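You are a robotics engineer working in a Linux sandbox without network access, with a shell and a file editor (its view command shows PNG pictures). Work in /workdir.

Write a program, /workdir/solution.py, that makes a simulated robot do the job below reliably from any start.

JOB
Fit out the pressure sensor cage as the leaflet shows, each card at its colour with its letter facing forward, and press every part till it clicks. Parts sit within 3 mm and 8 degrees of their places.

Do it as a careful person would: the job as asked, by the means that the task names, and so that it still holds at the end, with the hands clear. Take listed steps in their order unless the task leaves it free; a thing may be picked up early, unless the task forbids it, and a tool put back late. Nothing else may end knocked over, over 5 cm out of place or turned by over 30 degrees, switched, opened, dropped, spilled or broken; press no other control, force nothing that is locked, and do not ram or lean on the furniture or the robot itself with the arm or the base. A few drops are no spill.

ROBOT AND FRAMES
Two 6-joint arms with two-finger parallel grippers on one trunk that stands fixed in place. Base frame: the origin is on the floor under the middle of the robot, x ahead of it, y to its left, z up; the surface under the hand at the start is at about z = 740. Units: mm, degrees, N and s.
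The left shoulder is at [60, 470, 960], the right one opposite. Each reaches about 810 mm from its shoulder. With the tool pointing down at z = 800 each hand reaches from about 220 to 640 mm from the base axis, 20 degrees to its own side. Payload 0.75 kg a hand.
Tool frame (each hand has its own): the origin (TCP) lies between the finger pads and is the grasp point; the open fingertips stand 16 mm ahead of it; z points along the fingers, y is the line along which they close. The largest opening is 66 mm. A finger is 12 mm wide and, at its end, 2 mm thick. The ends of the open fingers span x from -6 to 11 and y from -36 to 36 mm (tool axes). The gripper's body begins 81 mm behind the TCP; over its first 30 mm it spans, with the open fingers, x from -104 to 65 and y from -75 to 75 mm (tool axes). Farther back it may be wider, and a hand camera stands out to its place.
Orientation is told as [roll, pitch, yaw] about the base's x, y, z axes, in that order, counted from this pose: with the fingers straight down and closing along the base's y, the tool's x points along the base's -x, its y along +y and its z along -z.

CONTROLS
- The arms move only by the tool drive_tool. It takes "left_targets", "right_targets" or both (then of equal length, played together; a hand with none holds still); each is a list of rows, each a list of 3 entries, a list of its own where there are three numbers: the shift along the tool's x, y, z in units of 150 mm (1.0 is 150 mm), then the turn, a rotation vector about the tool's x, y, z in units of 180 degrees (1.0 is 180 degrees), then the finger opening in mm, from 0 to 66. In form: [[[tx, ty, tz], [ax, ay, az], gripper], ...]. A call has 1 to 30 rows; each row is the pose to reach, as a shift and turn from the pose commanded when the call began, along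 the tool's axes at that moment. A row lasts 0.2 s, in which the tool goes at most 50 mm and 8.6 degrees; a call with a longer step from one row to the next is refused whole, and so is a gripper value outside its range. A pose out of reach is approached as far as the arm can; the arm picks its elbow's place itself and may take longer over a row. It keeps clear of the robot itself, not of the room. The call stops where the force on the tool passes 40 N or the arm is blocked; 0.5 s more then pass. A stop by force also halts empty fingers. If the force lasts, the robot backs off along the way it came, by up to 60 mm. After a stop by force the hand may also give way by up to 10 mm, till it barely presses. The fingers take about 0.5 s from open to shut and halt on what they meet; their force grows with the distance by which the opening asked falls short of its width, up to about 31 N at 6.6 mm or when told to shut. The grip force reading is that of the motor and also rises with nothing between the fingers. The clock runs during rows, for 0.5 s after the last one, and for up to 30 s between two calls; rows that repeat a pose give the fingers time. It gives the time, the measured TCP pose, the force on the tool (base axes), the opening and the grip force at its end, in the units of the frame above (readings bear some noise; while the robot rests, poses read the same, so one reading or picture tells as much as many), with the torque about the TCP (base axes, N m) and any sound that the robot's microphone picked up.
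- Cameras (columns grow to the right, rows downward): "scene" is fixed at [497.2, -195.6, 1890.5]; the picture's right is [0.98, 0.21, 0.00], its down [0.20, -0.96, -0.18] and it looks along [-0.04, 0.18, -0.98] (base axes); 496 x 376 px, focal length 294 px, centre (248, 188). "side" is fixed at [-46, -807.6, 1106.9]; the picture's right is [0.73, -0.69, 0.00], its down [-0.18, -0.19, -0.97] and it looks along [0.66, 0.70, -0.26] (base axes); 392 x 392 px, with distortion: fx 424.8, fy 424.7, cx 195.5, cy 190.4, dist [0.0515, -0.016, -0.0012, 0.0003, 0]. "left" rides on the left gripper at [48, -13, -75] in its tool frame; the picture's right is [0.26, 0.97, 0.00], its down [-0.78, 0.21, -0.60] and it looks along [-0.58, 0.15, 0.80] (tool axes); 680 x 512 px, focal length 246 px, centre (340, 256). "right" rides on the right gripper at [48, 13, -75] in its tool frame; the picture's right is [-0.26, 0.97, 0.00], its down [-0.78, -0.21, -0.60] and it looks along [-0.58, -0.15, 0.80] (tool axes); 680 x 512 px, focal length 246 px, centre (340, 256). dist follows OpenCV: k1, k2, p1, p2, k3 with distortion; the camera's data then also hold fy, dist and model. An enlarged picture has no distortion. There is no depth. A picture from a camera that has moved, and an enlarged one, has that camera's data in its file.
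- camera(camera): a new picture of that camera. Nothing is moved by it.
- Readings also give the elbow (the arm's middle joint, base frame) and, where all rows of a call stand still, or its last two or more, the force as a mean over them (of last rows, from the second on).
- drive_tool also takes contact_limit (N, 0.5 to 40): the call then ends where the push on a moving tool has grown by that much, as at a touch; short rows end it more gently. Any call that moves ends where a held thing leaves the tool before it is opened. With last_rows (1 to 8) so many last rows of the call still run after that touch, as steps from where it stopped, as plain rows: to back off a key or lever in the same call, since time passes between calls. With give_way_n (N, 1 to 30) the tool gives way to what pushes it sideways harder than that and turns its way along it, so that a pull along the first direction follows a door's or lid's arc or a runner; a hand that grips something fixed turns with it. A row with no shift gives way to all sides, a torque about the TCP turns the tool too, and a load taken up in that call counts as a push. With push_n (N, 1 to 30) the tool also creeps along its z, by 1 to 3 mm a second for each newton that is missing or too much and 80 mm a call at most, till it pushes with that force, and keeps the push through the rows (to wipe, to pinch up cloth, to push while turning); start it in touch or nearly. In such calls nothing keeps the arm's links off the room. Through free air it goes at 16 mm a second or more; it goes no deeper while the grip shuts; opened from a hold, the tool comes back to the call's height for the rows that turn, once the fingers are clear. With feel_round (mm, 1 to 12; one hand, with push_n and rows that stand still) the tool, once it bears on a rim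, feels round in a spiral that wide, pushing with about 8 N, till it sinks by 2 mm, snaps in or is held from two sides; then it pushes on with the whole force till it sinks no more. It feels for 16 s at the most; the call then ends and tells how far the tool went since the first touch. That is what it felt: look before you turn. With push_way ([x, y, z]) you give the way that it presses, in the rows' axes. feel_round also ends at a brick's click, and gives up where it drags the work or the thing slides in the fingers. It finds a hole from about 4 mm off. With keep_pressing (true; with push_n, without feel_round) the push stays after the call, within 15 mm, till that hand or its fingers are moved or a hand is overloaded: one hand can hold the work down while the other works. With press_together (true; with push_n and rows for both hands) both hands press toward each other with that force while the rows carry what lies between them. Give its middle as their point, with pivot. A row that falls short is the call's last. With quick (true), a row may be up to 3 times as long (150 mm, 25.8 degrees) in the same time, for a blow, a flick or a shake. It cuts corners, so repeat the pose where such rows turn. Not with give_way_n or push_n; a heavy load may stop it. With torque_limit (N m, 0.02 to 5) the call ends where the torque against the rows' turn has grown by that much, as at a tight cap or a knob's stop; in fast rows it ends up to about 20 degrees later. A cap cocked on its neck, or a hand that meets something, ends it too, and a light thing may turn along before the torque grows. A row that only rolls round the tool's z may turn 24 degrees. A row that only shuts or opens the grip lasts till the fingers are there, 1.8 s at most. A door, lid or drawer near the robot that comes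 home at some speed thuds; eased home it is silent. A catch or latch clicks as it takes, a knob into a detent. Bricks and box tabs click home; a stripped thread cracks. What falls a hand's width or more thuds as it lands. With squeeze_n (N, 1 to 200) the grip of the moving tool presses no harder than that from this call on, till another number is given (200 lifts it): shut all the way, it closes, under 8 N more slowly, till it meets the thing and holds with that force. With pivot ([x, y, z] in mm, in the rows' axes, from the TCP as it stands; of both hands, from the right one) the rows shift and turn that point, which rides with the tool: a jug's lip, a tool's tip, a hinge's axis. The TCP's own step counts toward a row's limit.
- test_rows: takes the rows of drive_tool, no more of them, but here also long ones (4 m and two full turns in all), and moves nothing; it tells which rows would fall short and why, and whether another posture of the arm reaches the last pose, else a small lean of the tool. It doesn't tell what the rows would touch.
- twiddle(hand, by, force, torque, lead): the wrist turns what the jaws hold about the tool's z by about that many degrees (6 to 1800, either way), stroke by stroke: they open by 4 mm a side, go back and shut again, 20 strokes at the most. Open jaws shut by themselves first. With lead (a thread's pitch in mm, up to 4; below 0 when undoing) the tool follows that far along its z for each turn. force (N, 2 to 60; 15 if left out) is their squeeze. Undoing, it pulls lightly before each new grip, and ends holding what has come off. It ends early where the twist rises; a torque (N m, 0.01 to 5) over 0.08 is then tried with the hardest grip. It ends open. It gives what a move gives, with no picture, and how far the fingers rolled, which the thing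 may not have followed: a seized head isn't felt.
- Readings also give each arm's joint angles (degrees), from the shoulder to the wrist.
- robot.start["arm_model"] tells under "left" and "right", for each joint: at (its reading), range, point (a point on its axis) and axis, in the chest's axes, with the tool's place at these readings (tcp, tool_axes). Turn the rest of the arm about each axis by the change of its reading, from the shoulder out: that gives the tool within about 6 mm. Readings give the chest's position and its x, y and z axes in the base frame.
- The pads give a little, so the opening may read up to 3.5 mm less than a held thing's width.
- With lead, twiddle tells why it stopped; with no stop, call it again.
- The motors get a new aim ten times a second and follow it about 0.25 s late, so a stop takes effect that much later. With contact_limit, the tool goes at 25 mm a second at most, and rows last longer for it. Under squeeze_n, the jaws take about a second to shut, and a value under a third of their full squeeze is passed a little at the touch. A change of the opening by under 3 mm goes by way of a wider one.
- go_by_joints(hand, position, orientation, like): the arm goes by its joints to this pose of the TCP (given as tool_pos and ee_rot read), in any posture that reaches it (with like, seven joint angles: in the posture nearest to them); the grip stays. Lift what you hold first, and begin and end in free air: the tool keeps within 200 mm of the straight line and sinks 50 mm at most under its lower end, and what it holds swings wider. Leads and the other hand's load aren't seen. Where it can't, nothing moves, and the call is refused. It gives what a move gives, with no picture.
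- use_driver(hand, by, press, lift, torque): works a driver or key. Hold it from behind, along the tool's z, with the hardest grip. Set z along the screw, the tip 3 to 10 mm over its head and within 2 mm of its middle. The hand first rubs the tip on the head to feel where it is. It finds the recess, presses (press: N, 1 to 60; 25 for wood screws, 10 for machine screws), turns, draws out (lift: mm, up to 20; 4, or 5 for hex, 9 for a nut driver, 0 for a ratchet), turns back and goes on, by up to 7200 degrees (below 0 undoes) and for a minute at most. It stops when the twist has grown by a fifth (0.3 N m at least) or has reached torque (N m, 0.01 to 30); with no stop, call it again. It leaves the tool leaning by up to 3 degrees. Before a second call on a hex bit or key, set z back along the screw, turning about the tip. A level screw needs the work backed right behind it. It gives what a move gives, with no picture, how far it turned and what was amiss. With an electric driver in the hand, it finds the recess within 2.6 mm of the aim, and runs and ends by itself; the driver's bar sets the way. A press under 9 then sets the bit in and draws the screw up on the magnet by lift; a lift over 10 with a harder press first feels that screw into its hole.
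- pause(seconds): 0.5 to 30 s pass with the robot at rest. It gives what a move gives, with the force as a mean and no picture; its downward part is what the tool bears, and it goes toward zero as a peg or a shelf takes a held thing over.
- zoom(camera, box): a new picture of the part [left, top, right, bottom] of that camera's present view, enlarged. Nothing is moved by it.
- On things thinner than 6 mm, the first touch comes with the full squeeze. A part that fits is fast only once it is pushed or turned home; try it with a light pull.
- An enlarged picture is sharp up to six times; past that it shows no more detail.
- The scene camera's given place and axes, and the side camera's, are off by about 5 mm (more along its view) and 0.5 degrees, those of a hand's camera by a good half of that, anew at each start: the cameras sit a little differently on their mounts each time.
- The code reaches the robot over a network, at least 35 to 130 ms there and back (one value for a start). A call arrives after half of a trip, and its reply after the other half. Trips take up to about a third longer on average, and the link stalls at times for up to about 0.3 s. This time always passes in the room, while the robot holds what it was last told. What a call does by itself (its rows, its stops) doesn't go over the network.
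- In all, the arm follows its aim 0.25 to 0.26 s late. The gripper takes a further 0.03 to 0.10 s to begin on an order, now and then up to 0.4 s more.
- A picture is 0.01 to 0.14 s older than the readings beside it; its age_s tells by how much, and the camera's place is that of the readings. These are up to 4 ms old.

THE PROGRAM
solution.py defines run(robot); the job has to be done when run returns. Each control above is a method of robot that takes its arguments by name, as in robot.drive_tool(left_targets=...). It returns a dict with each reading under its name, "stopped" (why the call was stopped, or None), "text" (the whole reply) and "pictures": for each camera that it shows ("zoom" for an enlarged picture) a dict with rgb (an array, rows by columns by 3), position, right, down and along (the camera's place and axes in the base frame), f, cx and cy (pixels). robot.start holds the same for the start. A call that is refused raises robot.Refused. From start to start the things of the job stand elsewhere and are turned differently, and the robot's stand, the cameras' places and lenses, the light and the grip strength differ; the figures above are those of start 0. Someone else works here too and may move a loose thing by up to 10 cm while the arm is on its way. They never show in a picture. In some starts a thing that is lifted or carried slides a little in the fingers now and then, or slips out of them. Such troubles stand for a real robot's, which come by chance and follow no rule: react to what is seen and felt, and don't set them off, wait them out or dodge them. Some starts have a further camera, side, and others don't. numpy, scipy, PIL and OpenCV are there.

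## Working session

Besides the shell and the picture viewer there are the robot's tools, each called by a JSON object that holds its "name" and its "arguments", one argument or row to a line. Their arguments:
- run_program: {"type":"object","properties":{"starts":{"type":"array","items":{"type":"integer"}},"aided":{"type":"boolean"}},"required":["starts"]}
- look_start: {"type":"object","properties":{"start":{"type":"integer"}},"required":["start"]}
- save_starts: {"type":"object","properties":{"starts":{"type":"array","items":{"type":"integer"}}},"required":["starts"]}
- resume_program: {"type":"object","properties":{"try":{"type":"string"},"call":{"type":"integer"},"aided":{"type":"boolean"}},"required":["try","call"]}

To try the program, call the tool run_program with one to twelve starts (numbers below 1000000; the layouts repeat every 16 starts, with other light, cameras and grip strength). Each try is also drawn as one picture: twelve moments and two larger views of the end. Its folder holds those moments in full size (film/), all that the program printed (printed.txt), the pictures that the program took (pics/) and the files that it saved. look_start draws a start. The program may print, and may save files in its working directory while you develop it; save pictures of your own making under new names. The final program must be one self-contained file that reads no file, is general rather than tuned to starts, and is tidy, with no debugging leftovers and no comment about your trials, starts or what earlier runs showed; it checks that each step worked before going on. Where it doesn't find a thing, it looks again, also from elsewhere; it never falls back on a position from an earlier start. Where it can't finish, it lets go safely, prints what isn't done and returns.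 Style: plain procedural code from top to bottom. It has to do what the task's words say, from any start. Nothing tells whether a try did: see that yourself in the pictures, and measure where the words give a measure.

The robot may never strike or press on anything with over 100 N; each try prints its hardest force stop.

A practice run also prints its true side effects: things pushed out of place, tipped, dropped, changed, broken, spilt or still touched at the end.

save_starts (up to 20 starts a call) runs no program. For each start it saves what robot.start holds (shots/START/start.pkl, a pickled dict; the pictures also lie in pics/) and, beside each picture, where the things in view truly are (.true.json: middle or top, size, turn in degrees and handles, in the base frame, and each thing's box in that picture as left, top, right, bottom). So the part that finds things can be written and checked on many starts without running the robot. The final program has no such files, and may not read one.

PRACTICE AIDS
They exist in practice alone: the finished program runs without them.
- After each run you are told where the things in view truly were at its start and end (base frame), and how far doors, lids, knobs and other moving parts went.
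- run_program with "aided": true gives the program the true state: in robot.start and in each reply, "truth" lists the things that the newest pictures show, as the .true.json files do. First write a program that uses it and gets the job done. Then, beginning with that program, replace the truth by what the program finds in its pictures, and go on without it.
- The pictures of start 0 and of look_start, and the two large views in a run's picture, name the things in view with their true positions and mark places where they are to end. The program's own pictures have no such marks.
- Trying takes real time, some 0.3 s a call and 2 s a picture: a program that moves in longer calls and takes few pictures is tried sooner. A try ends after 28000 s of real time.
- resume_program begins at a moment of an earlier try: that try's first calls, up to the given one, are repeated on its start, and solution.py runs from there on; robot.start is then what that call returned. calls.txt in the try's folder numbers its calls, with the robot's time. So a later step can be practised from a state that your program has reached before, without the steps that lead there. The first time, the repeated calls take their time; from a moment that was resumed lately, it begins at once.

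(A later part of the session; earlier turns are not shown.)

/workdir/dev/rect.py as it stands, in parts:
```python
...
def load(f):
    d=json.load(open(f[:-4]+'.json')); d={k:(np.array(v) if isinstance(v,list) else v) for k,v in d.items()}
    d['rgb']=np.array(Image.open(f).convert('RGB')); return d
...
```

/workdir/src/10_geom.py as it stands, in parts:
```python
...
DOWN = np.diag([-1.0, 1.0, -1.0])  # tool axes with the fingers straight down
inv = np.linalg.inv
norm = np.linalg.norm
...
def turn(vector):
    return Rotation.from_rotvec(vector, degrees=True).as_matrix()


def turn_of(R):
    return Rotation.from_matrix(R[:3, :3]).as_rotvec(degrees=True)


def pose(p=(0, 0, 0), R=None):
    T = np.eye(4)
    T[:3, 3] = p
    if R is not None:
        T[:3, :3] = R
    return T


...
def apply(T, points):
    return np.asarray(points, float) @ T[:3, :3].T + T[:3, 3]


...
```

View /workdir/dev/m.png

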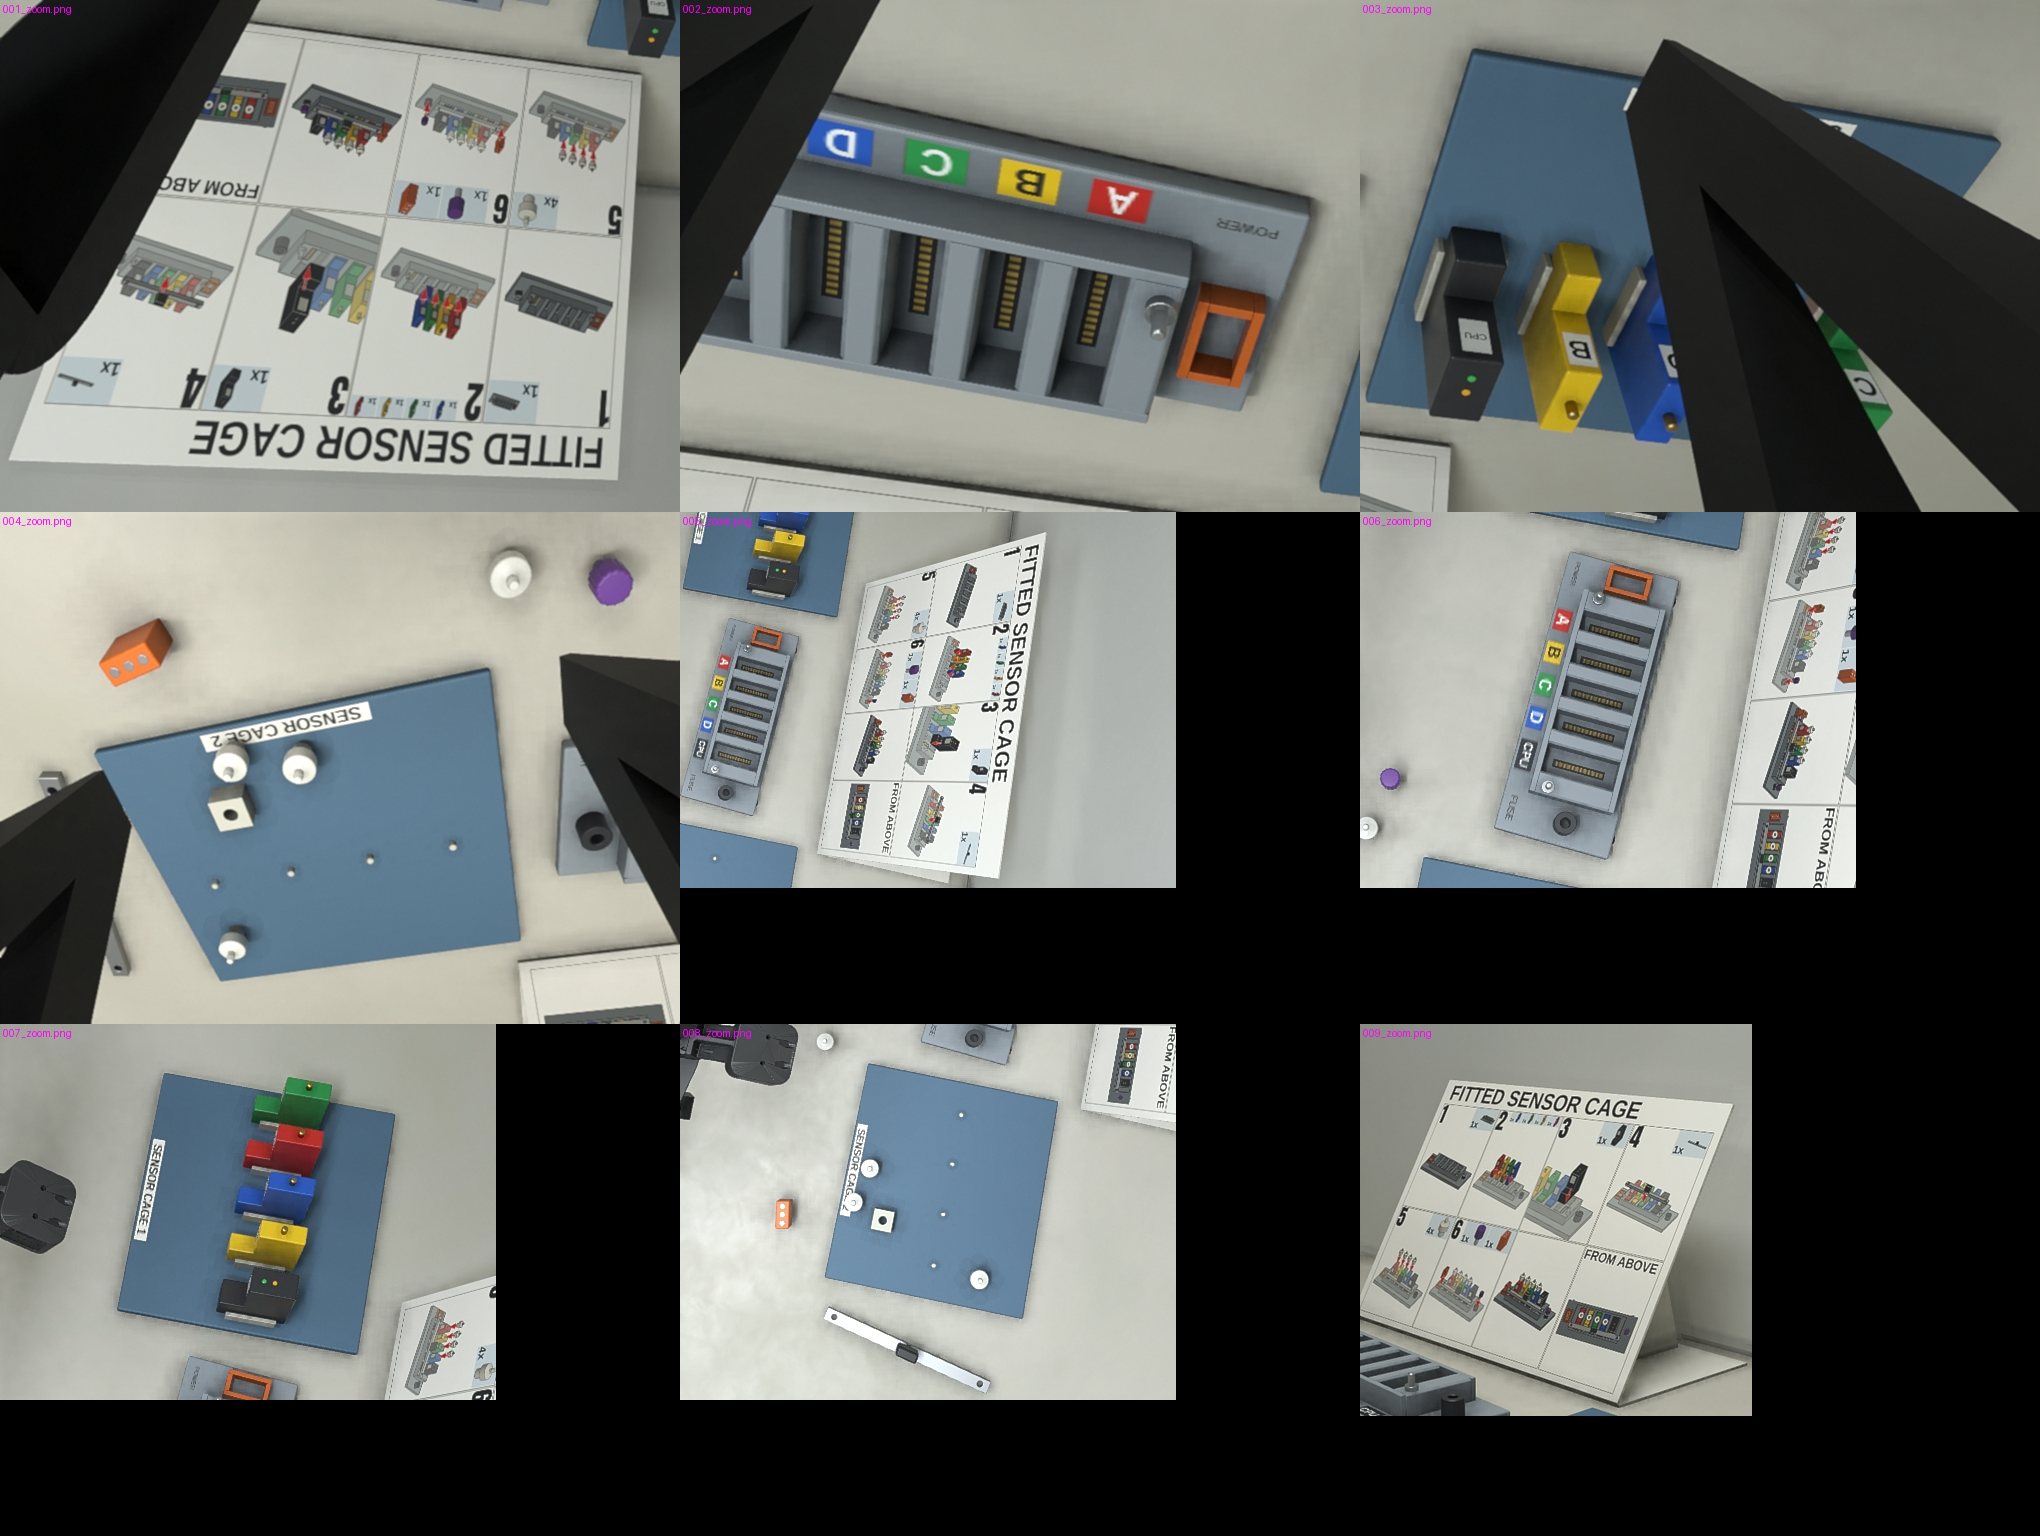

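```bash
cd /workdir; python - <<'E'
import pickle,numpy as np
for s in range(16):
    d=pickle.load(open(f'shots/{s}/start.pkl','rb'))
    a=d['arm_model']['left']; p=np.array(a['point'])
    print(s,d['chest position'],d['chest axes'][0],p[1],np.round([np.linalg.norm(p[3]-p[1]),np.linalg.norm(p[5]-p[3]),np.linalg.norm(np.array(a['tcp'])-p[5])],2),d['left_tool_pos'],d['right_tool_pos'],list(d['pictures']), np.round(d['pictures']['scene']['position']))
E
cat > src/50_arm.py <<'E'

# ---------------------------------------------------------------- the arms
# Joint angles here are: heading, shoulder, elbow, forearm roll, wrist pitch, wrist roll.

bot = SimpleNamespace(robot=None, reading=None, arms=[], things=[])
FLANGE = np.array([-Z, Y, X]).T
MOUNT = {"left": pose((48, -13, -75), turn((-31.1826, -23.9766, 72.4309))),
         "right": pose((48, 13, -75), turn((-25.6908, -33.3787, 100.7848)))}
LENS = {"f": 246.3, "size": np.array([680, 512])}


def about(axis, angle):
    c, s = np.cos(np.radians(angle)), np.sin(np.radians(angle))
    i, j = (axis + 1) % 3, (axis + 2) % 3
    R = np.eye(3)
    R[i, i], R[i, j], R[j, i], R[j, j] = c, -s, s, c
    return R


def chain(arm, q):
    """The tool's pose at these joint angles, and a point and the direction of each joint's axis."""
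    R, p, points, axes = np.eye(3), arm.shoulder, [], []
    for axis, angle, length in zip((2, 1, 1, 0, 1, 0), q, arm.links):
        points.append(p)
        axes.append(R[:, axis])
        R = R @ about(axis, angle)
        p = p + length * R[:, 0]
    return pose(p, R @ FLANGE), np.array(points), np.array(axes)


def tool_of(arm, q):
    return chain(arm, q)[0]


def joints_of(arm, T):
    _, upper, fore, _, _, hand = arm.links
    d = T[:3, 3] - hand * T[:3, 2] - arm.shoulder
    elbow = np.arccos(np.clip((d @ d - upper ** 2 - fore ** 2) / (2 * upper * fore), -1, 1))
    lift = -np.arcsin(d[2] / norm(d)) - np.arctan2(fore * np.sin(elbow), upper + fore * np.cos(elbow))
    q = np.degrees([np.arctan2(d[1], d[0]), lift, elbow])
    W = (about(2, q[0]) @ about(1, q[1] + q[2])).T @ T[:3, :3] @ FLANGE.T
    wrist = np.arctan2(W[1, 0], -W[2, 0]), np.arccos(np.clip(W[0, 0], -1, 1)), np.arctan2(W[0, 1], W[0, 2])
    return np.r_[q, np.degrees(wrist)]


def new_arm(name, start):
    spec = start["arm_model"][name]
    points = np.array(spec["point"] + [spec["tcp"]])[[1, 3, 5, 7]]
    upper, fore, hand = norm(np.diff(points, axis=0), axis=1)
    chest = pose(start["chest position"], np.transpose(start["chest axes"]))
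    arm = SimpleNamespace(name=name, shoulder=apply(chest, points[0]), links=(0, upper, fore, 0, 0, hand),
                          mount=MOUNT[name], error=np.zeros(18), grip=66.0, held=None)
    return arm


def read_pose(arm):
    angles = bot.reading[arm.name + "_ee_rot"]
    return pose(bot.reading[arm.name + "_tool_pos"], Rotation.from_euler("xyz", angles, degrees=True).as_matrix() @ DOWN)
E
sed -i '1s/.*/from types import SimpleNamespace\n\nimport cv2/' src/10_geom.py; head -8 src/10_geom.py
cat > dev/build.sh <<'E'
#!/bin/bash
# usage: dev/build.sh [extra files...]  -> solution.py = src/[0-8]* + extras (or src/9* if none)
cd /workdir
if [ $# -eq 0 ]; then cat src/[0-9]*.py > solution.py; else cat src/[0-8]*.py "$@" > solution.py; fi
python -m py_compile solution.py && wc -l solution.py
E
chmod +x dev/build.sh
cat > dev/exp1.py <<'E'

import pickle
np.set_printoptions(precision=2,suppress=True,linewidth=170)
def plog(*a): print(*a,file=open('log.txt','a'))
LOG=[]
def raw(arm,T,hold=0,step=40,tag='',**kw):
    D=inv(arm.cmd)@T; rv=turn_of(D); n=int(max(1,np.ceil(norm(D[:3,3])/step),np.ceil(norm(rv)/7)))
    rows=[[list(D[:3,3]*min(k,n)/n/150),list(rv*min(k,n)/n/180),float(arm.grip)] for k in range(1,n+1+hold)]
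    r=bot.robot.drive_tool(**{arm.name+'_targets':rows},**kw); arm.cmd=T.copy(); return rec(arm,r,tag)
def rec(arm,r,tag):
    bot.reading=r; q=joints_of(arm,read_pose(arm)); qc=joints_of(arm,arm.cmd); h=arm.name
    LOG.append(dict(tag=tag,h=h,q=q,qc=qc,T=read_pose(arm),C=arm.cmd.copy(),F=r[h+'_wrist_force'],M=r[h+'_torque'],t=r['time_s'],j=r[h+'_joint angles'],text=r['text'],arm=(arm.shoulder,arm.links)))
    plog(f"{r['time_s']:6.1f} {tag:8}",read_pose(arm)[:3,3],'q',q,'lag',qc-q,'F',r[h+'_wrist_force'],r[h+'_torque'],r['stopped'] or '')
    return r
def run(robot):
    bot.robot=robot; bot.reading=robot.start
    arm=new_arm('left',robot.start); arm.cmd=read_pose(arm); rec(arm,robot.start,'start')
    T=pose((340,110,860),DOWN)
    r=robot.go_by_joints(hand='left',position=[340,110,860],orientation=[0,0,0]); arm.cmd=T; rec(arm,r,'gbj')
    for k in range(3): rec(arm,robot.pause(seconds=[.5,2,5][k]),'pause')
    q0=joints_of(arm,T)
    for d in [.2]*7+[-.2]*10+[.1]*12+[2,-.2,-.2,-.2,-.2,-.2,-.2,-.2]:
        q0=q0+d; raw(arm,tool_of(arm,q0),tag=f'step{d}')
    for k in range(3): rec(arm,robot.pause(seconds=[.5,2,5][k]),'pause')
    arm.grip=0; raw(arm,pose((340,110,780),DOWN),hold=4,tag='low')
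    for z in range(775,715,-5):
        r=raw(arm,pose((340,110,z),DOWN),step=5,tag=f'z{z}')
        if r['stopped'] or abs(r['left_wrist_force'][2])>28: break
    raw(arm,pose((340,110,800),DOWN),tag='up')
    r=raw(arm,pose((340,110,740),DOWN),step=4,tag='contact',contact_limit=6); plog(r['text'])
    raw(arm,pose((340,110,780),DOWN),tag='up40')
    raw(arm,pose((340,110,820),DOWN),tag='up40')
    r=robot.go_by_joints(hand='left',position=[340,110,860],orientation=[0,0,0]); arm.cmd=T; rec(arm,r,'gbj')
    pickle.dump(LOG,open('log.pkl','wb'))
E
dev/build.sh dev/exp1.py
```

```text
0 [-0.1, 0.1, 959.8] [1.0, 0.0004, 0.0] [ 60. 470.   0.] [305.87 299.99 199.75] [319.1, 151.4, 1028.1] [310.3, -169.7, 1066.5] ['scene', 'right', 'left', 'side'] [ 497. -196. 1890.]
1 [0.0, -0.0, 959.9] [1.0, 0.0, 0.0] [ 60. 470.   0.] [305.86 299.95 199.75] [276.6, 85.1, 1054.9] [358.1, -214.8, 1010.1] ['scene', 'right', 'left', 'side'] [ 110.   68. 1865.]
2 [0.1, -0.0, 960.0] [1.0, 0.0004, 0.0] [ 60. 470.   0.] [305.9  299.99 199.75] [283.9, 58.6, 1076.2] [310.4, -170.1, 1052.2] ['scene', 'right', 'left', 'side'] [ 401.  205. 1861.]
3 [-0.1, 0.2, 959.9] [1.0, 0.0, 0.0] [ 60. 470.   0.] [305.82 299.98 199.74] [277.6, 82.4, 1067.0] [321.9, -145.6, 1054.3] ['scene', 'right', 'left', 'side'] [ 271.  146. 1823.]
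4 [0.1, -0.2, 960.1] [1.0, 0.0004, 0.0] [ 60. 470.   0.] [305.9  299.98 199.75] [344.4, 80.5, 1036.9] [352.2, -223.9, 997.9] ['scene', 'right', 'left', 'side'] [ 159. -326. 2105.]
5 [0.1, -0.0, 960.0] [1.0, 0.0, 0.0] [ 60. 470.   0.] [305.86 300.08 199.75] [345.6, 69.2, 991.8] [412.6, -387.9, 1038.5] ['scene', 'right', 'left', 'side'] [ 509.  -10. 1872.]
6 [0.1, 0.1, 960.1] [1.0, 0.0, 0.0] [ 60. 470.   0.] [305.88 299.99 199.74] [286.4, 609.2, 1050.7] [372.7, -248.5, 1023.8] ['scene', 'right', 'left', 'side'] [ 345.  151. 1993.]
7 [0.1, 0.1, 959.8] [1.0, 0.0, 0.0] [ 60. 470.   0.] [305.83 300.03 199.73] [290.5, 604.1, 1073.8] [356.7, -217.6, 1069.9] ['scene', 'right', 'left', 'side'] [ 173.  193. 1935.]
8 [-0.0, -0.0, 960.0] [1.0, 0.0, 0.0] [ 60. 470.   0.] [305.82 300.   199.76] [345.8, 72.5, 1022.9] [307.4, -175.4, 1074.2] ['scene', 'right', 'left', 'side'] [ 706. -159. 1866.]
9 [-0.0, 0.1, 960.0] [1.0, 0.0004, 0.0] [ 60. 470.   0.] [305.89 299.92 199.75] [340.1, 95.9, 991.7] [364.2, -204.4, 1036.3] ['scene', 'right', 'left', 'side'] [  82.  351. 2129.]
10 [0.0, -0.1, 960.0] [1.0, 0.0, 0.0] [ 60. 470.   0.] [305.84 299.96 199.74] [274.2, 94.9, 1079.6] [368.0, -265.3, 1036.5] ['scene', 'right', 'left', 'side'] [ 275. -251. 1815.]
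11 [0.0, 0.1, 960.1] [1.0, 0.0004, 0.0] [ 60. 470.   0.] [305.86 299.99 199.75] [335.6, 108.5, 1008.5] [349.6, -228.6, 1074.2] ['scene', 'right', 'left', 'side'] [ 777.  -31. 1859.]
12 [-0.1, -0.0, 959.8] [1.0, 0.0, 0.0] [ 60. 470.   0.] [305.81 300.06 199.73] [291.0, 603.2, 1050.7] [398.7, -266.7, 978.8] ['scene', 'right', 'left', 'side'] [ 616.  266. 1964.]
13 [-0.2, 0.2, 959.9] [1.0, 0.0004, 0.0] [ 60. 470.   0.] [305.83 299.95 199.66] [343.7, 81.0, 1037.0] [352.2, -224.7, 1058.9] ['scene', 'right', 'left', 'side'] [ 543. -216. 1892.]
14 [-0.0, -0.1, 959.9] [1.0, 0.0, 0.0] [ 60. 470.   0.] [305.83 300.06 199.75] [341.5, 91.8, 1024.9] [346.5, -295.4, 991.2] ['scene', 'right', 'left', 'side'] [ 294.  175. 1844.]
15 [-0.0, 0.0, 960.0] [1.0, 0.0, 0.0] [ 60. 470.   0.] [305.84 299.97 199.74] [296.0, 592.0, 1031.3] [405.3, -314.0, 1031.9] ['scene', 'right', 'left', 'side'] [ 222.  181. 1940.]
from types import SimpleNamespace

import cv2
import numpy as np
from scipy.optimize import least_squares
from scipy.spatial.transform import Rotation

# ---------------------------------------------------------------- poses
502 solution.py
```

{"name": "run_program", "arguments": {
  "starts": [3,4]
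}}

```text
start 3: the program ran to its end; ended at 61 s after 57 calls; force stops 0; side effects: none; picture: runs/008_start3/film.png
truly, at the start (base frame, mm): sensor cage middle [580.0, 55.0, 766.0], turned -86.0 degrees; red sensor card middle [579.0, 426.0, 785.0], turned -88.0 degrees; yellow sensor card middle [584.0, 326.0, 785.0], turned -88.0 degrees; green sensor card middle [577.0, 476.0, 785.0], turned -88.0 degrees; blue sensor card middle [582.0, 376.0, 785.0], turned -88.0 degrees; black controller card middle [586.0, 274.0, 781.0], turned -88.0 degrees; lock bar middle [548.0, -246.0, 765.0], turned -92.0 degrees; line filter middle [462.0, -194.0, 765.0], turned -9.0 degrees; line filter middle [480.0, -245.0, 765.0], turned -76.0 degrees; line filter middle [518.0, -412.0, 750.0], turned -169.0 degrees; line filter middle [733.0, -199.0, 757.0], turned 143.0 degrees; terminal block middle [469.0, -366.0, 766.0], turned 103.0 degrees; fuse carrier middle [696.0, -352.0, 765.0], turned 31.0 degrees; parts board middle [578.0, -250.0, 753.0], turned -90.0 degrees
truly, at the end (base frame, mm): sensor cage middle [580.0, 55.0, 766.0], turned -86.0 degrees; red sensor card middle [579.0, 426.0, 785.0], turned -88.0 degrees; yellow sensor card middle [584.0, 326.0, 785.0], turned -88.0 degrees; green sensor card middle [577.0, 476.0, 785.0], turned -88.0 degrees; blue sensor card middle [582.0, 376.0, 785.0], turned -88.0 degrees; black controller card middle [586.0, 274.0, 781.0], turned -88.0 degrees; lock bar middle [548.0, -246.0, 765.0], turned -92.0 degrees; line filter middle [462.0, -194.0, 765.0], turned -9.0 degrees; line filter middle [480.0, -245.0, 765.0], turned -76.0 degrees; line filter middle [518.0, -412.0, 750.0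], turned -169.0 degrees; line filter middle [733.0, -199.0, 757.0], turned 143.0 degrees; terminal block middle [469.0, -366.0, 766.0], turned 103.0 degrees; fuse carrier middle [696.0, -352.0, 765.0], turned 31.0 degrees; parts board middle [572.0, 376.0, 750.0], turned -88.0 degrees; parts board middle [578.0, -250.0, 753.0], turned -90.0 degrees

start 4: the program ran to its end; ended at 62 s after 57 calls; force stops 0; side effects: none; picture: runs/008_start4/film.png
truly, at the start (base frame, mm): sensor cage middle [583.0, 49.0, 766.0], turned -99.0 degrees; red sensor card middle [588.0, 420.0, 785.0], turned -90.0 degrees; yellow sensor card middle [588.0, 320.0, 785.0], turned -90.0 degrees; green sensor card middle [588.0, 470.0, 785.0], turned -90.0 degrees; blue sensor card middle [588.0, 370.0, 785.0], turned -90.0 degrees; black controller card middle [588.0, 268.0, 781.0], turned -90.0 degrees; lock bar middle [465.0, -332.0, 765.0], turned 167.0 degrees; line filter middle [531.0, -236.0, 765.0], turned -127.0 degrees; line filter middle [454.0, -48.0, 757.0], turned -118.0 degrees; line filter middle [621.0, -166.0, 765.0], turned -165.0 degrees; line filter middle [615.0, -367.0, 765.0], turned -72.0 degrees; terminal block middle [616.0, -215.0, 766.0], turned 28.0 degrees; fuse carrier middle [460.0, -387.0, 757.0], turned 123.0 degrees; parts board middle [573.0, -251.0, 753.0], turned -90.0 degrees
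truly, at the end (base frame, mm): sensor cage middle [583.0, 49.0, 766.0], turned -99.0 degrees; red sensor card middle [588.0, 420.0, 785.0], turned -90.0 degrees; yellow sensor card middle [588.0, 320.0, 785.0], turned -90.0 degrees; green sensor card middle [588.0, 470.0, 785.0], turned -90.0 degrees; blue sensor card middle [588.0, 370.0, 785.0], turned -90.0 degrees; black controller card middle [588.0, 268.0, 781.0], turned -90.0 degrees; lock bar middle [465.0, -332.0, 765.0], turned 167.0 degrees; line filter middle [531.0, -236.0, 765.0], turned -127.0 degrees; line filter middle [454.0, -48.0, 757.0], turned -118.0 degrees; line filter middle [621.0, -166.0, 765.0], turned -165.0 degrees; line filter middle [615.0, -367.0, 765.0], turned -72.0 degrees; terminal block middle [616.0, -215.0, 766.0], turned 28.0 degrees; fuse carrier middle [460.0, -387.0, 757.0], turned 123.0 degrees; parts board middle [573.0, -251.0, 753.0], turned -90.0 degrees; parts board middle [578.0, 370.0, 750.0], turned -90.0 degrees
```

```bash
cd /workdir; cat runs/008_start3/log.txt; echo; cut -c1-16,75- runs/008_start4/log.txt | head -58
```

```text
   0.0 start    [ 277.6   82.4 1067. ] q [-60.64 -60.23  52.31  -0.12  99.14 -60.45] lag [0. 0. 0. 0. 0. 0.] F [0.0, 0.4, -0.2] [-0.02, 0.01, 0.0] 
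   1.5 gbj      [338.  110.6 856.6] q [-52.26 -51.18  79.39  -0.06  62.21 -52.33] lag [ 0.13 -0.27 -0.28  0.06  0.12  0.2 ] F [0.8, 0.4, 0.9] [0.0, 0.0, 0.02] 
   2.5 pause    [338.  110.8 856.1] q [-52.24 -51.16  79.47  -0.06  62.11 -52.31] lag [ 0.11 -0.28 -0.36  0.06  0.22  0.18] F [-0.5, -0.4, 0.3] [0.04, 0.0, 0.04] 
   5.1 pause    [337.9 111.  855.4] q [-52.23 -51.05  79.43  -0.08  62.18 -52.29] lag [ 0.1  -0.39 -0.32  0.08  0.15  0.16] F [0.1, -0.5, 1.0] [0.0, 0.04, 0.03] 
  10.6 pause    [337.9 111.7 854.5] q [-52.17 -50.98  79.51  -0.1   62.17 -52.22] lag [ 0.04 -0.46 -0.39  0.1   0.16  0.09] F [-0.5, 0.7, 0.3] [-0.01, 0.03, 0.02] 
  11.4 step0.2  [337.9 112.9 853.9] q [-52.19 -50.98  79.64   0.2   62.22 -52.18] lag [ 0.26 -0.26 -0.33  0.    0.31  0.25] F [1.1, -0.6, 1.0] [0.0, 0.07, -0.01] 
  12.2 step0.2  [338.1 116.7 851.4] q [-51.97 -50.8   79.88   0.43  62.53 -51.96] lag [ 0.24 -0.25 -0.37 -0.03  0.2   0.23] F [0.8, -1.8, 1.6] [-0.03, -0.01, -0.01] 
  12.9 step0.2  [338.3 118.6 849.7] q [-51.84 -50.61  79.94   0.54  62.72 -51.78] lag [ 0.31 -0.23 -0.22  0.06  0.21  0.25] F [0.6, -0.5, 0.6] [-0.01, -0.03, 0.01] 
  13.7 step0.2  [337.9 122.1 847. ] q [-51.7  -50.42  80.22   0.77  62.98 -51.64] lag [ 0.37 -0.23 -0.31  0.03  0.15  0.31] F [0.1, -0.6, 0.3] [-0.01, -0.02, 0.02] 
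  14.4 step0.2  [338.3 125.4 845.2] q [-51.41 -50.42  80.64   0.83  62.92 -51.38] lag [ 0.28 -0.02 -0.52  0.17  0.41  0.24] F [0.2, 0.3, 0.9] [-0.01, -0.03, 0.01] 
  15.2 step0.2  [337.9 128.8 842.7] q [-51.3  -50.09  80.67   1.13  63.51 -51.28] lag [ 0.37 -0.15 -0.35  0.07  0.02  0.35] F [-0.1, -0.3, 1.5] [-0.01, 0.06, -0.02] 
  15.9 step0.2  [339.2 131.9 839.1] q [-50.93 -49.62  80.68   1.16  63.67 -51.  ] lag [ 0.2  -0.42 -0.16  0.24  0.06  0.27] F [0.8, -0.9, 0.0] [0.0, 0.01, 0.02] 
  16.7 step-0.2 [339.6 132.2 839. ] q [-50.9  -49.65  80.74   1.26  63.56 -50.93] lag [-0.03 -0.59 -0.43 -0.06 -0.03 -0.  ] F [1.0, -0.3, -0.4] [0.0, 0.04, 0.02] 
  17.4 step-0.2 [339.5 131.9 839. ] q [-50.93 -49.62  80.69   1.24  63.59 -51.05] lag [-0.2  -0.82 -0.58 -0.24 -0.26 -0.08] F [-1.0, 2.0, 0.1] [0.0, -0.05, -0.02] 
  18.2 step-0.2 [338.5 130.1 839.1] q [-51.03 -49.65  80.7    0.86  63.36 -51.07] lag [-0.3  -0.99 -0.79 -0.06 -0.23 -0.26] F [-1.7, 0.9, -0.7] [0.06, 0.04, 0.0] 
  19.0 step-0.2 [338.9 125.7 839.9] q [-51.25 -49.65  80.47   0.63  62.72 -51.2 ] lag [-0.28 -1.2  -0.75 -0.03  0.21 -0.33] F [1.0, 0.0, -0.5] [0.03, 0.02, -0.02] 
  19.8 step-0.2 [337.  124.3 840.2] q [-51.51 -49.65  80.42   0.52  62.84 -51.41] lag [-0.22 -1.39 -0.9  -0.12 -0.11 -0.32] F [-0.7, 1.1, -1.9] [-0.01, 0.01, -0.05] 
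  20.5 step-0.2 [337.  121.2 841.9] q [-51.71 -49.68  80.06   0.41  62.79 -51.47] lag [-0.22 -1.57 -0.75 -0.21 -0.26 -0.46] F [-1.1, 0.9, -1.1] [0.01, 0.02, -0.05] 
  21.3 step-0.2 [336.7 117.5 843.2] q [-51.95 -49.66  79.72   0.2   62.6  -52.02] lag [-0.18 -1.79 -0.61 -0.2  -0.27 -0.11] F [-0.8, -0.3, -1.5] [0.08, -0.02, -0.03] 
  22.1 step-0.2 [335.4 115.  844.2] q [-52.1  -49.76  79.66  -0.25  62.42 -52.06] lag [-0.23 -1.89 -0.75  0.05 -0.29 -0.27] F [0.3, -0.4, -1.0] [0.03, 0.01, -0.02] 
  22.8 step-0.2 [335.7 111.  847.8] q [-52.31 -50.14  79.52  -0.44  61.93 -52.29] lag [-0.22 -1.7  -0.8   0.04  0.   -0.24] F [0.4, -0.6, -1.3] [0.05, 0.02, -0.01] 
  23.7 step-0.2 [336.  108.2 850. ] q [-52.42 -50.17  79.08  -0.62  62.01 -52.32] lag [-0.31 -1.88 -0.56  0.02 -0.28 -0.41] F [0.7, -1.2, -0.4] [0.03, -0.01, -0.02] 
  24.4 step0.1  [336.7 107.4 850.2] q [-52.47 -50.21  79.1   -0.5   61.69 -52.53] lag [-0.16 -1.74 -0.49 -0.    0.14 -0.1 ] F [1.5, -2.2, -0.3] [0.01, 0.03, -0.03] 
  25.2 step0.1  [337.  108.1 850.3] q [-52.44 -50.19  79.04  -0.36  61.88 -52.56] lag [-0.09 -1.66 -0.33 -0.04  0.05  0.03] F [0.6, -1.4, -0.6] [-0.03, -0.08, 0.0] 
  25.9 step0.1  [337.  108.  850.1] q [-52.45 -50.24  79.17  -0.34  61.66 -52.59] lag [ 0.02 -1.51 -0.36  0.04  0.37  0.16] F [1.5, -1.3, -1.0] [-0.01, -0.06, 0.0] 
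  26.7 step0.1  [336.6 108.6 850.1] q [-52.46 -50.23  79.16  -0.29  61.89 -52.62] lag [ 0.13 -1.42 -0.25  0.09  0.24  0.29] F [1.1, -2.7, 0.6] [0.04, 0.01, -0.03] 
  27.4 step0.1  [336.7 109.9 850.3] q [-52.44 -50.27  79.19  -0.08  62.14 -52.4 ] lag [ 0.21 -1.28 -0.18 -0.02  0.09  0.17] F [1.0, -1.5, -0.2] [-0.02, 0.04, 0.01] 
  28.2 step0.1  [337.1 111.  850. ] q [-52.39 -50.21  79.15   0.13  62.35 -52.35] lag [ 0.26 -1.24 -0.04 -0.13 -0.02  0.22] F [-0.2, -1.6, -0.1] [-0.06, -0.03, 0.02] 
  28.9 step0.1  [336.1 112.6 848.1] q [-52.39 -50.21  79.58   0.18  62.15 -52.37] lag [ 0.36 -1.13 -0.37 -0.08  0.28  0.34] F [2.5, -2.2, 0.1] [0.03, 0.03, 0.02] 
  29.7 step0.1  [336.1 114.9 847.9] q [-52.22 -50.2   79.62   0.2   62.6  -52.2 ] lag [ 0.29 -1.04 -0.31  0.   -0.07  0.27] F [0.7, -0.1, -0.4] [-0.02, -0.04, 0.01] 
  30.5 step0.1  [336.6 115.7 847.3] q [-52.08 -50.25  79.83   0.14  62.36 -51.93] lag [ 0.25 -0.9  -0.41  0.16  0.27  0.1 ] F [0.6, -1.6, 0.5] [0.04, 0.01, 0.01] 
  31.2 step0.1  [337.4 117.  846.4] q [-51.99 -50.19  79.93   0.37  62.29 -51.95] lag [ 0.26 -0.85 -0.42  0.03  0.44  0.22] F [0.5, -1.5, 0.8] [-0.02, 0.0, 0.01] 
  32.0 step0.1  [336.8 118.6 846.4] q [-51.94 -50.25  80.05   0.41  62.6  -51.81] lag [ 0.31 -0.69 -0.43  0.09  0.23  0.18] F [0.2, -0.2, -0.3] [-0.04, -0.02, 0.06] 
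  32.8 step0.1  [338.3 120.  846.2] q [-51.65 -50.22  80.05   0.34  62.63 -51.39] lag [ 0.12 -0.62 -0.33  0.26  0.3  -0.14] F [0.0, -0.8, 0.1] [-0.03, -0.08, 0.0] 
  33.5 step2    [339.  150.3 826.5] q [-49.88 -48.67  82.12   2.32  64.57 -49.78] lag [ 0.35 -0.18 -0.41  0.28  0.36  0.25] F [0.0, -0.4, 0.4] [-0.03, 0.02, 0.06] 
  34.3 step-0.2 [338.6 151.  826.2] q [-49.86 -48.68  82.22   2.31  64.61 -49.75] lag [ 0.13 -0.37 -0.71  0.09  0.12  0.02] F [-0.1, 0.9, 0.4] [-0.06, -0.06, 0.02] 
  35.0 step-0.2 [338.8 150.4 826.1] q [-49.86 -48.62  82.13   2.24  64.57 -49.72] lag [-0.07 -0.62 -0.82 -0.04 -0.04 -0.21] F [-2.2, 1.5, 1.0] [-0.01, -0.01, 0.01] 
  35.8 step-0.2 [339.6 148.8 825.9] q [-49.86 -48.58  82.06   2.1   64.18 -49.78] lag [-0.28 -0.86 -0.94 -0.1   0.15 -0.35] F [-1.7, 1.3, 0.1] [0.03, 0.02, -0.03] 
  36.5 step-0.2 [338.5 146.2 826.9] q [-50.13 -48.66  81.93   1.94  64.09 -49.88] lag [-0.2  -0.99 -1.02 -0.14  0.04 -0.45] F [-1.0, 1.7, 0.9] [0.03, -0.01, -0.02] 
  37.3 step-0.2 [337.8 141.4 828.4] q [-50.52 -48.63  81.49   1.73  63.96 -50.59] lag [-0.01 -1.21 -0.77 -0.13 -0.03  0.06] F [0.1, -0.4, -1.1] [0.04, 0.03, -0.02] 
  38.1 step-0.2 [337.8 139.7 829.5] q [-50.61 -48.71  81.35   1.6   63.88 -50.53] lag [-0.13 -1.33 -0.84 -0.2  -0.15 -0.2 ] F [-0.7, 2.4, -0.9] [-0.01, -0.02, -0.03] 
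  38.8 step-0.2 [338.7 137.1 829.4] q [-50.62 -48.64  81.19   1.33  63.38 -50.54] lag [-0.31 -1.61 -0.87 -0.13  0.15 -0.39] F [-0.8, -0.3, -1.5] [-0.04, -0.04, -0.02] 
  39.9 pause    [338.7 136.8 829.7] q [-50.68 -48.67  81.17   1.41  63.36 -50.64] lag [-0.26 -1.58 -0.86 -0.21  0.17 -0.29] F [-0.2, 0.1, -0.5] [-0.02, -0.05, -0.05] 
  42.4 pause    [338.9 136.3 830.3] q [-50.67 -48.69  81.07   1.34  63.41 -50.6 ] lag [-0.26 -1.55 -0.76 -0.14  0.12 -0.33] F [0.2, 1.1, -0.6] [-0.03, -0.02, -0.03] 
  48.0 pause    [339.  135.4 831.3] q [-50.74 -48.76  80.95   1.35  63.46 -50.58] lag [-0.19 -1.49 -0.63 -0.15  0.07 -0.35] F [0.2, 0.3, -0.7] [-0.03, -0.04, -0.09] 
  49.7 low      [337.6 112.5 773.5] q [-52.19 -42.62  82.84   0.04  50.13 -51.91] lag [ 0.06 -0.46 -0.7  -0.04  0.8  -0.22] F [0.1, -0.2, 1.7] [0.04, 0.01, -0.04] 
  50.5 z775     [337.3 112.9 769. ] q [-52.21 -42.1   82.94   0.12  49.6  -51.99] lag [ 0.08 -0.38 -0.74 -0.12  0.68 -0.14] F [-0.4, -0.3, 1.8] [0.02, -0.01, -0.04] 
  51.2 z770     [337.2 113.  765.6] q [-52.18 -41.66  82.93   0.01  49.23 -51.89] lag [ 0.05 -0.21 -0.69 -0.01  0.4  -0.24] F [0.4, 0.8, 0.9] [0.02, 0.0, -0.03] 
  52.0 z765     [337.4 113.3 759.6] q [-52.14 -40.93  82.97   0.02  48.45 -51.85] lag [ 0.01 -0.33 -0.71 -0.02  0.54 -0.28] F [-0.5, 0.2, 0.9] [0.02, 0.01, -0.02] 
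  52.7 z760     [336.7 113.8 756.3] q [-52.19 -40.52  82.99   0.07  48.25 -51.94] lag [ 0.06 -0.12 -0.72 -0.07  0.11 -0.19] F [-1.6, 2.6, 7.2] [0.04, 0.14, -0.05] 
  53.5 z755     [336.8 113.8 756.3] q [-52.18 -40.51  82.97   0.07  48.26 -52.03] lag [ 0.05  0.51 -0.71 -0.07 -0.52 -0.1 ] F [-3.7, 6.7, 14.3] [0.13, 0.2, -0.03] 
  54.2 z750     [336.9 113.7 756.2] q [-52.18 -40.47  82.93   0.07  48.27 -52.02] lag [ 0.05  1.11 -0.69 -0.07 -1.14 -0.11] F [-7.5, 8.7, 22.0] [0.2, 0.31, -0.07] 
  55.0 z745     [337.  113.7 756.2] q [-52.14 -40.5   82.99  -0.01  48.16 -51.93] lag [ 0.01  1.79 -0.79  0.01 -1.64 -0.2 ] F [-7.6, 11.2, 28.8] [0.29, 0.44, -0.11] 
  56.0 up       [334.5 116.9 784. ] q [-52.12 -43.97  82.92  -0.08  52.75 -51.85] lag [-0.01 -1.43 -1.15  0.08  0.87 -0.28] F [0.9, -1.5, -1.2] [-0.03, 0.0, -0.01] 
  59.0 contact  [336.1 114.9 756.4] q [-52.14 -40.49  82.92   0.    48.71 -51.94] lag [ 0.01  2.43 -0.78 -0.   -2.79 -0.19] F [-1.2, 2.1, 0.0] [-0.01, 0.03, 0.0] stopped in row 12 (left hand): the force on the tool changed by as much as was asked; the commanded pose now lies on the row's line, as far along as the tool got
time_s: 59.0
left_tool_pos: [336.1, 114.9, 756.4]
left_ee_rot: [0.9, 0.7, -0.2]
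left_wrist_force: [-1.2, 2.1, 0.0]
left_torque: [-0.01, 0.03, 0.0]
left_gripper_width: 0.0
left_finger_force: 25.9
left_joint angles: [52.1, 38.3, 0.0, 94.2, 0.1, 48.7, 51.8]
left_elbow: [203.1, 287.0, 1159.8]
right_tool_pos: [321.8, -145.6, 1054.3]
right_ee_rot: [-1.1, 1.0, 0.3]
right_wrist_force: [-0.2, 0.0, -0.9]
right_torque: [-0.02, 0.01, -0.02]
right_gripper_width: 66.1
right_finger_force: 0.1
right_joint angles: [51.0, 12.3, 0.0, 75.1, 0.1, 94.0, 50.7]
right_elbow: [136.7, -376.3, 1241.3]
left joints allow a turn about the tool's z of: [220.0, -120.0]
chest position: [-0.1, 0.2, 959.9]
chest axes: [[1.0, 0.0, 0.0], [0.0, 1.0, 0.0], [0.0, 0.0, 1.0]]
stopped in row 12 (left hand): the force on the tool changed by as much as was asked; the commanded pose now lies on the row's line, as far along as the tool got
  59.7 up40     [333.8 117.8 787.4] q [-52.12 -44.28  82.69  -0.07  53.78 -51.86] lag [-0.01  1.2  -0.55  0.07 -2.85 -0.27] F [-0.3, 0.9, -1.4] [-0.02, -0.03, 0.02] 
  60.5 up40     [334.1 116.9 825.6] q [-52.16 -48.36  81.32  -0.06  59.23 -51.91] lag [ 0.03  0.79 -0.19  0.06 -2.8  -0.22] F [-0.3, -0.5, -1.2] [-0.02, -0.02, -0.02] 
  61.3 gbj      [334.6 116.8 840.5] q [-52.11 -49.7   80.39  -0.08  61.66 -51.85] lag [-0.02 -1.74 -1.27  0.08  0.67 -0.28] F [-1.0, 0.0, -1.9] [-0.04, 0.02, -0.02] 

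   0.0 start    18 -53.86] lag [0. 0. 0. 0. 0. 0.] F [-0.7, -0.5, 0.9] [-0.02, 0.02, 0.03] 
   1.5 gbj      -52.22] lag [ 0.3  -0.38 -0.13 -0.03  0.15  0.12] F [0.0, -0.2, 0.9] [0.04, -0.02, 0.03] 
   2.5 pause    -52.21] lag [ 0.3  -0.39 -0.22 -0.03  0.25  0.11] F [0.1, 0.0, 1.3] [0.02, 0.05, 0.02] 
   5.1 pause    -52.18] lag [ 0.27 -0.41 -0.25 -0.01  0.16  0.08] F [0.6, -0.6, 1.6] [0.04, 0.02, 0.03] 
  10.7 pause    -52.23] lag [ 0.23 -0.46 -0.36  0.01  0.18  0.12] F [0.0, -0.9, 1.1] [-0.03, -0.01, 0.01] 
  11.4 step0.2  -52.  ] lag [ 0.3  -0.45 -0.21  0.2   0.12  0.09] F [-1.3, -0.1, 1.3] [-0.01, -0.02, 0.03] 
  12.2 step0.2  -51.92] lag [ 0.43 -0.5  -0.03 -0.01 -0.03  0.22] F [-0.8, -0.2, 0.2] [-0.02, -0.02, 0.01] 
  13.0 step0.2  -51.44] lag [ 0.29 -0.56  0.07  0.25 -0.02 -0.07] F [0.8, -0.7, 0.3] [-0.04, -0.03, 0.01] 
  13.8 step0.2  -51.35] lag [ 0.41 -0.6   0.09  0.03 -0.01  0.05] F [-0.1, -0.5, 0.3] [-0.04, 0.01, 0.0] 
  14.5 step0.2  -51.42] lag [ 0.23 -0.46 -0.06  0.12  0.16  0.31] F [0.5, -0.4, 1.3] [0.0, -0.02, 0.01] 
  15.3 step0.2  -51.19] lag [ 0.36 -0.5  -0.02 -0.03  0.1   0.29] F [0.1, -0.4, 1.0] [-0.03, -0.02, 0.0] 
  16.1 step0.2  -50.87] lag [ 0.33 -0.38 -0.07  0.12  0.13  0.17] F [0.2, -1.3, 1.4] [0.06, 0.0, 0.02] 
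  16.9 step-0.2 -50.76] lag [ 0.07 -0.73 -0.39 -0.02 -0.35 -0.14] F [-0.8, 1.0, 0.3] [0.05, 0.05, 0.01] 
  17.7 step-0.2 -50.76] lag [-0.13 -1.01 -0.42 -0.   -0.42 -0.34] F [0.5, 0.2, 0.4] [0.01, -0.01, -0.02] 
  18.5 step-0.2 -51.13] lag [-0.31 -1.12 -0.56 -0.05 -0.33 -0.17] F [-1.1, 0.8, 0.1] [0.05, -0.01, -0.02] 
  19.3 step-0.2 -51.21] lag [-0.37 -1.36 -0.7  -0.12 -0.26 -0.29] F [-0.3, 1.3, -0.9] [0.01, -0.02, -0.04] 
  20.0 step-0.2 -51.57] lag [-0.41 -1.56 -0.76 -0.06  0.12 -0.13] F [-0.2, -0.6, -1.8] [0.02, 0.0, -0.04] 
  20.8 step-0.2 -51.93] lag [-0.3  -1.75 -0.89 -0.16 -0.07  0.03] F [0.7, 1.8, -1.8] [-0.03, -0.04, -0.02] 
  21.6 step-0.2 -51.98] lag [-0.48 -1.75 -0.96  0.   -0.21 -0.12] F [0.3, 0.0, -0.8] [0.05, -0.02, -0.04] 
  22.4 step-0.2 -52.18] lag [-0.4  -1.7  -1.05  0.02  0.11 -0.13] F [0.8, 0.1, -2.4] [0.06, 0.0, -0.06] 
  23.1 step-0.2 -52.35] lag [-0.32 -1.86 -0.86 -0.15 -0.16 -0.15] F [1.1, 0.1, -1.5] [0.01, 0.06, -0.01] 
  23.9 step-0.2 -52.27] lag [-0.46 -1.96 -0.66 -0.04 -0.18 -0.43] F [-0.4, 1.1, -2.1] [0.0, -0.02, -0.03] 
  24.7 step0.1  -52.3 ] lag [-0.33 -1.89 -0.46  0.06 -0.15 -0.3 ] F [1.4, -0.7, -1.3] [0.05, 0.01, -0.01] 
  25.4 step0.1  -52.3 ] lag [-0.23 -1.73 -0.36  0.16  0.38 -0.2 ] F [1.6, -1.6, -0.2] [0.01, 0.01, 0.0] 
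  26.2 step0.1  -52.4 ] lag [-0.13 -1.61 -0.32  0.06  0.28 -0.01] F [1.7, -2.5, -0.8] [-0.02, 0.01, -0.03] 
  27.0 step0.1  -52.47] lag [ 0.01 -1.51 -0.41  0.09  0.5   0.17] F [1.7, -2.1, -0.5] [-0.01, 0.04, 0.0] 
  27.8 step0.1  -52.36] lag [ 0.09 -1.4  -0.34 -0.05  0.02  0.16] F [0.4, -0.9, 0.1] [-0.04, -0.06, 0.06] 
  28.6 step0.1  -52.1 ] lag [ 0.15 -1.26 -0.3   0.11  0.22 -0.01] F [0.8, -2.0, -0.8] [0.01, 0.03, 0.07] 
  29.3 step0.1  -52.19] lag [ 0.29 -1.15 -0.27  0.09  0.08  0.19] F [0.8, -0.9, 0.8] [-0.02, -0.01, 0.01] 
  30.1 step0.1  -51.96] lag [ 0.28 -1.11 -0.38  0.2   0.31  0.06] F [1.0, -2.2, -0.3] [0.02, 0.01, 0.07] 
  30.9 step0.1  -51.99] lag [ 0.34 -1.   -0.3   0.16  0.26  0.19] F [0.6, -1.5, 0.2] [-0.06, 0.0, 0.0] 
  31.6 step0.1  -51.91] lag [ 0.32 -0.86 -0.4   0.19  0.45  0.21] F [0.2, -1.9, 0.9] [0.0, 0.04, 0.02] 
  32.4 step0.1  -51.69] lag [ 0.29 -0.7  -0.41  0.25  0.24  0.09] F [-0.3, -1.2, 0.0] [-0.03, -0.02, 0.07] 
  33.2 step0.1  -51.48] lag [ 0.18 -0.69 -0.52  0.35  0.5  -0.02] F [1.0, -1.9, -0.1] [0.03, 0.0, 0.02] 
  34.0 step2    -49.78] lag [ 0.2  -0.33 -0.14  0.18  0.46  0.27] F [0.8, 0.2, 0.4] [-0.03, 0.03, 0.05] 
  34.7 step-0.2 -49.81] lag [-0.   -0.72 -0.28 -0.14 -0.05  0.1 ] F [-0.3, 1.0, 0.3] [0.0, 0.01, -0.01] 
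  35.5 step-0.2 -49.8 ] lag [-0.21 -0.86 -0.61 -0.12  0.04 -0.1 ] F [-1.3, -0.4, 1.0] [0.02, 0.01, -0.01] 
  36.3 step-0.2 -49.69] lag [-0.43 -1.07 -0.7  -0.1  -0.02 -0.41] F [-0.3, 1.0, 0.0] [0.02, -0.02, -0.06] 
  37.0 step-0.2 -50.12] lag [-0.36 -1.34 -0.68 -0.18 -0.02 -0.18] F [1.1, 0.7, -0.4] [0.05, 0.01, 0.0] 
  37.8 step-0.2 -50.42] lag [-0.26 -1.5  -0.76 -0.37 -0.12 -0.08] F [0.0, 0.5, -0.6] [0.05, -0.03, -0.03] 
  38.6 step-0.2 -50.49] lag [-0.44 -1.61 -0.61 -0.02 -0.23 -0.21] F [-0.1, 1.6, -1.9] [-0.01, -0.01, -0.03] 
  39.4 step-0.2 -50.77] lag [-0.36 -1.84 -0.7  -0.16 -0.01 -0.13] F [2.0, -0.8, -0.4] [0.02, 0.05, -0.03] 
  40.4 pause    -50.88] lag [-0.3  -1.81 -0.68 -0.24  0.01 -0.03] F [0.7, -0.2, -1.1] [0.02, 0.03, -0.04] 
  43.0 pause    -50.83] lag [-0.31 -1.81 -0.54 -0.17 -0.06 -0.07] F [0.7, -0.8, -1.1] [0.01, 0.03, 0.0] 
  48.6 pause    -50.85] lag [-0.27 -1.75 -0.42 -0.11 -0.02 -0.06] F [-0.4, -1.0, -0.5] [0.01, 0.03, -0.04] 
  50.3 low      -51.65] lag [-0.65 -0.59  0.    0.   -0.05 -0.46] F [-0.1, -0.3, 1.1] [0.04, 0.01, -0.03] 
  51.1 z775     -51.68] lag [-0.62 -0.63  0.07  0.   -0.08 -0.42] F [-0.5, 0.2, 1.3] [0.03, 0.03, -0.01] 
  51.9 z770     -51.62] lag [-0.66 -0.76  0.21  0.03 -0.23 -0.48] F [1.4, -0.2, 1.0] [0.05, -0.01, -0.05] 
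  52.7 z765     -51.69] lag [-0.61 -0.52  0.08  0.01 -0.2  -0.41] F [-0.2, -0.2, 0.3] [0.05, 0.0, -0.06] 
  53.4 z760     -51.7 ] lag [-0.6  -0.52  0.11  0.01 -0.23 -0.41] F [1.4, 1.5, 4.5] [0.07, -0.01, 0.01] 
  54.2 z755     -51.69] lag [-0.61  0.1   0.12  0.01 -0.87 -0.42] F [-2.1, 4.6, 16.0] [0.18, 0.09, -0.02] 
  55.0 z750     -51.88] lag [-0.59  0.75  0.06 -0.1  -1.38 -0.22] F [-4.1, 8.6, 23.7] [0.24, 0.16, -0.02] 
  55.8 z745     -51.79] lag [-0.62  1.43 -0.05 -0.02 -1.88 -0.31] F [-6.8, 11.5, 31.8] [0.28, 0.25, -0.03] 
  56.7 up       -51.75] lag [-0.51 -1.96 -0.5   0.04  0.39 -0.35] F [1.0, -0.7, -1.6] [-0.02, -0.03, -0.05] 
  59.8 contact  -52.  ] lag [-0.34  2.05 -0.06 -0.07 -2.71 -0.1 ] F [-0.7, -0.4, 3.7] [0.04, 0.04, -0.02] stopped in row 12 (left hand): the force on the tool changed by as much as was asked; the commanded pose now lies on the row's line, as far along as the tool got
time_s: 59.8
left_tool_pos: [
left_ee_rot: [0.
```

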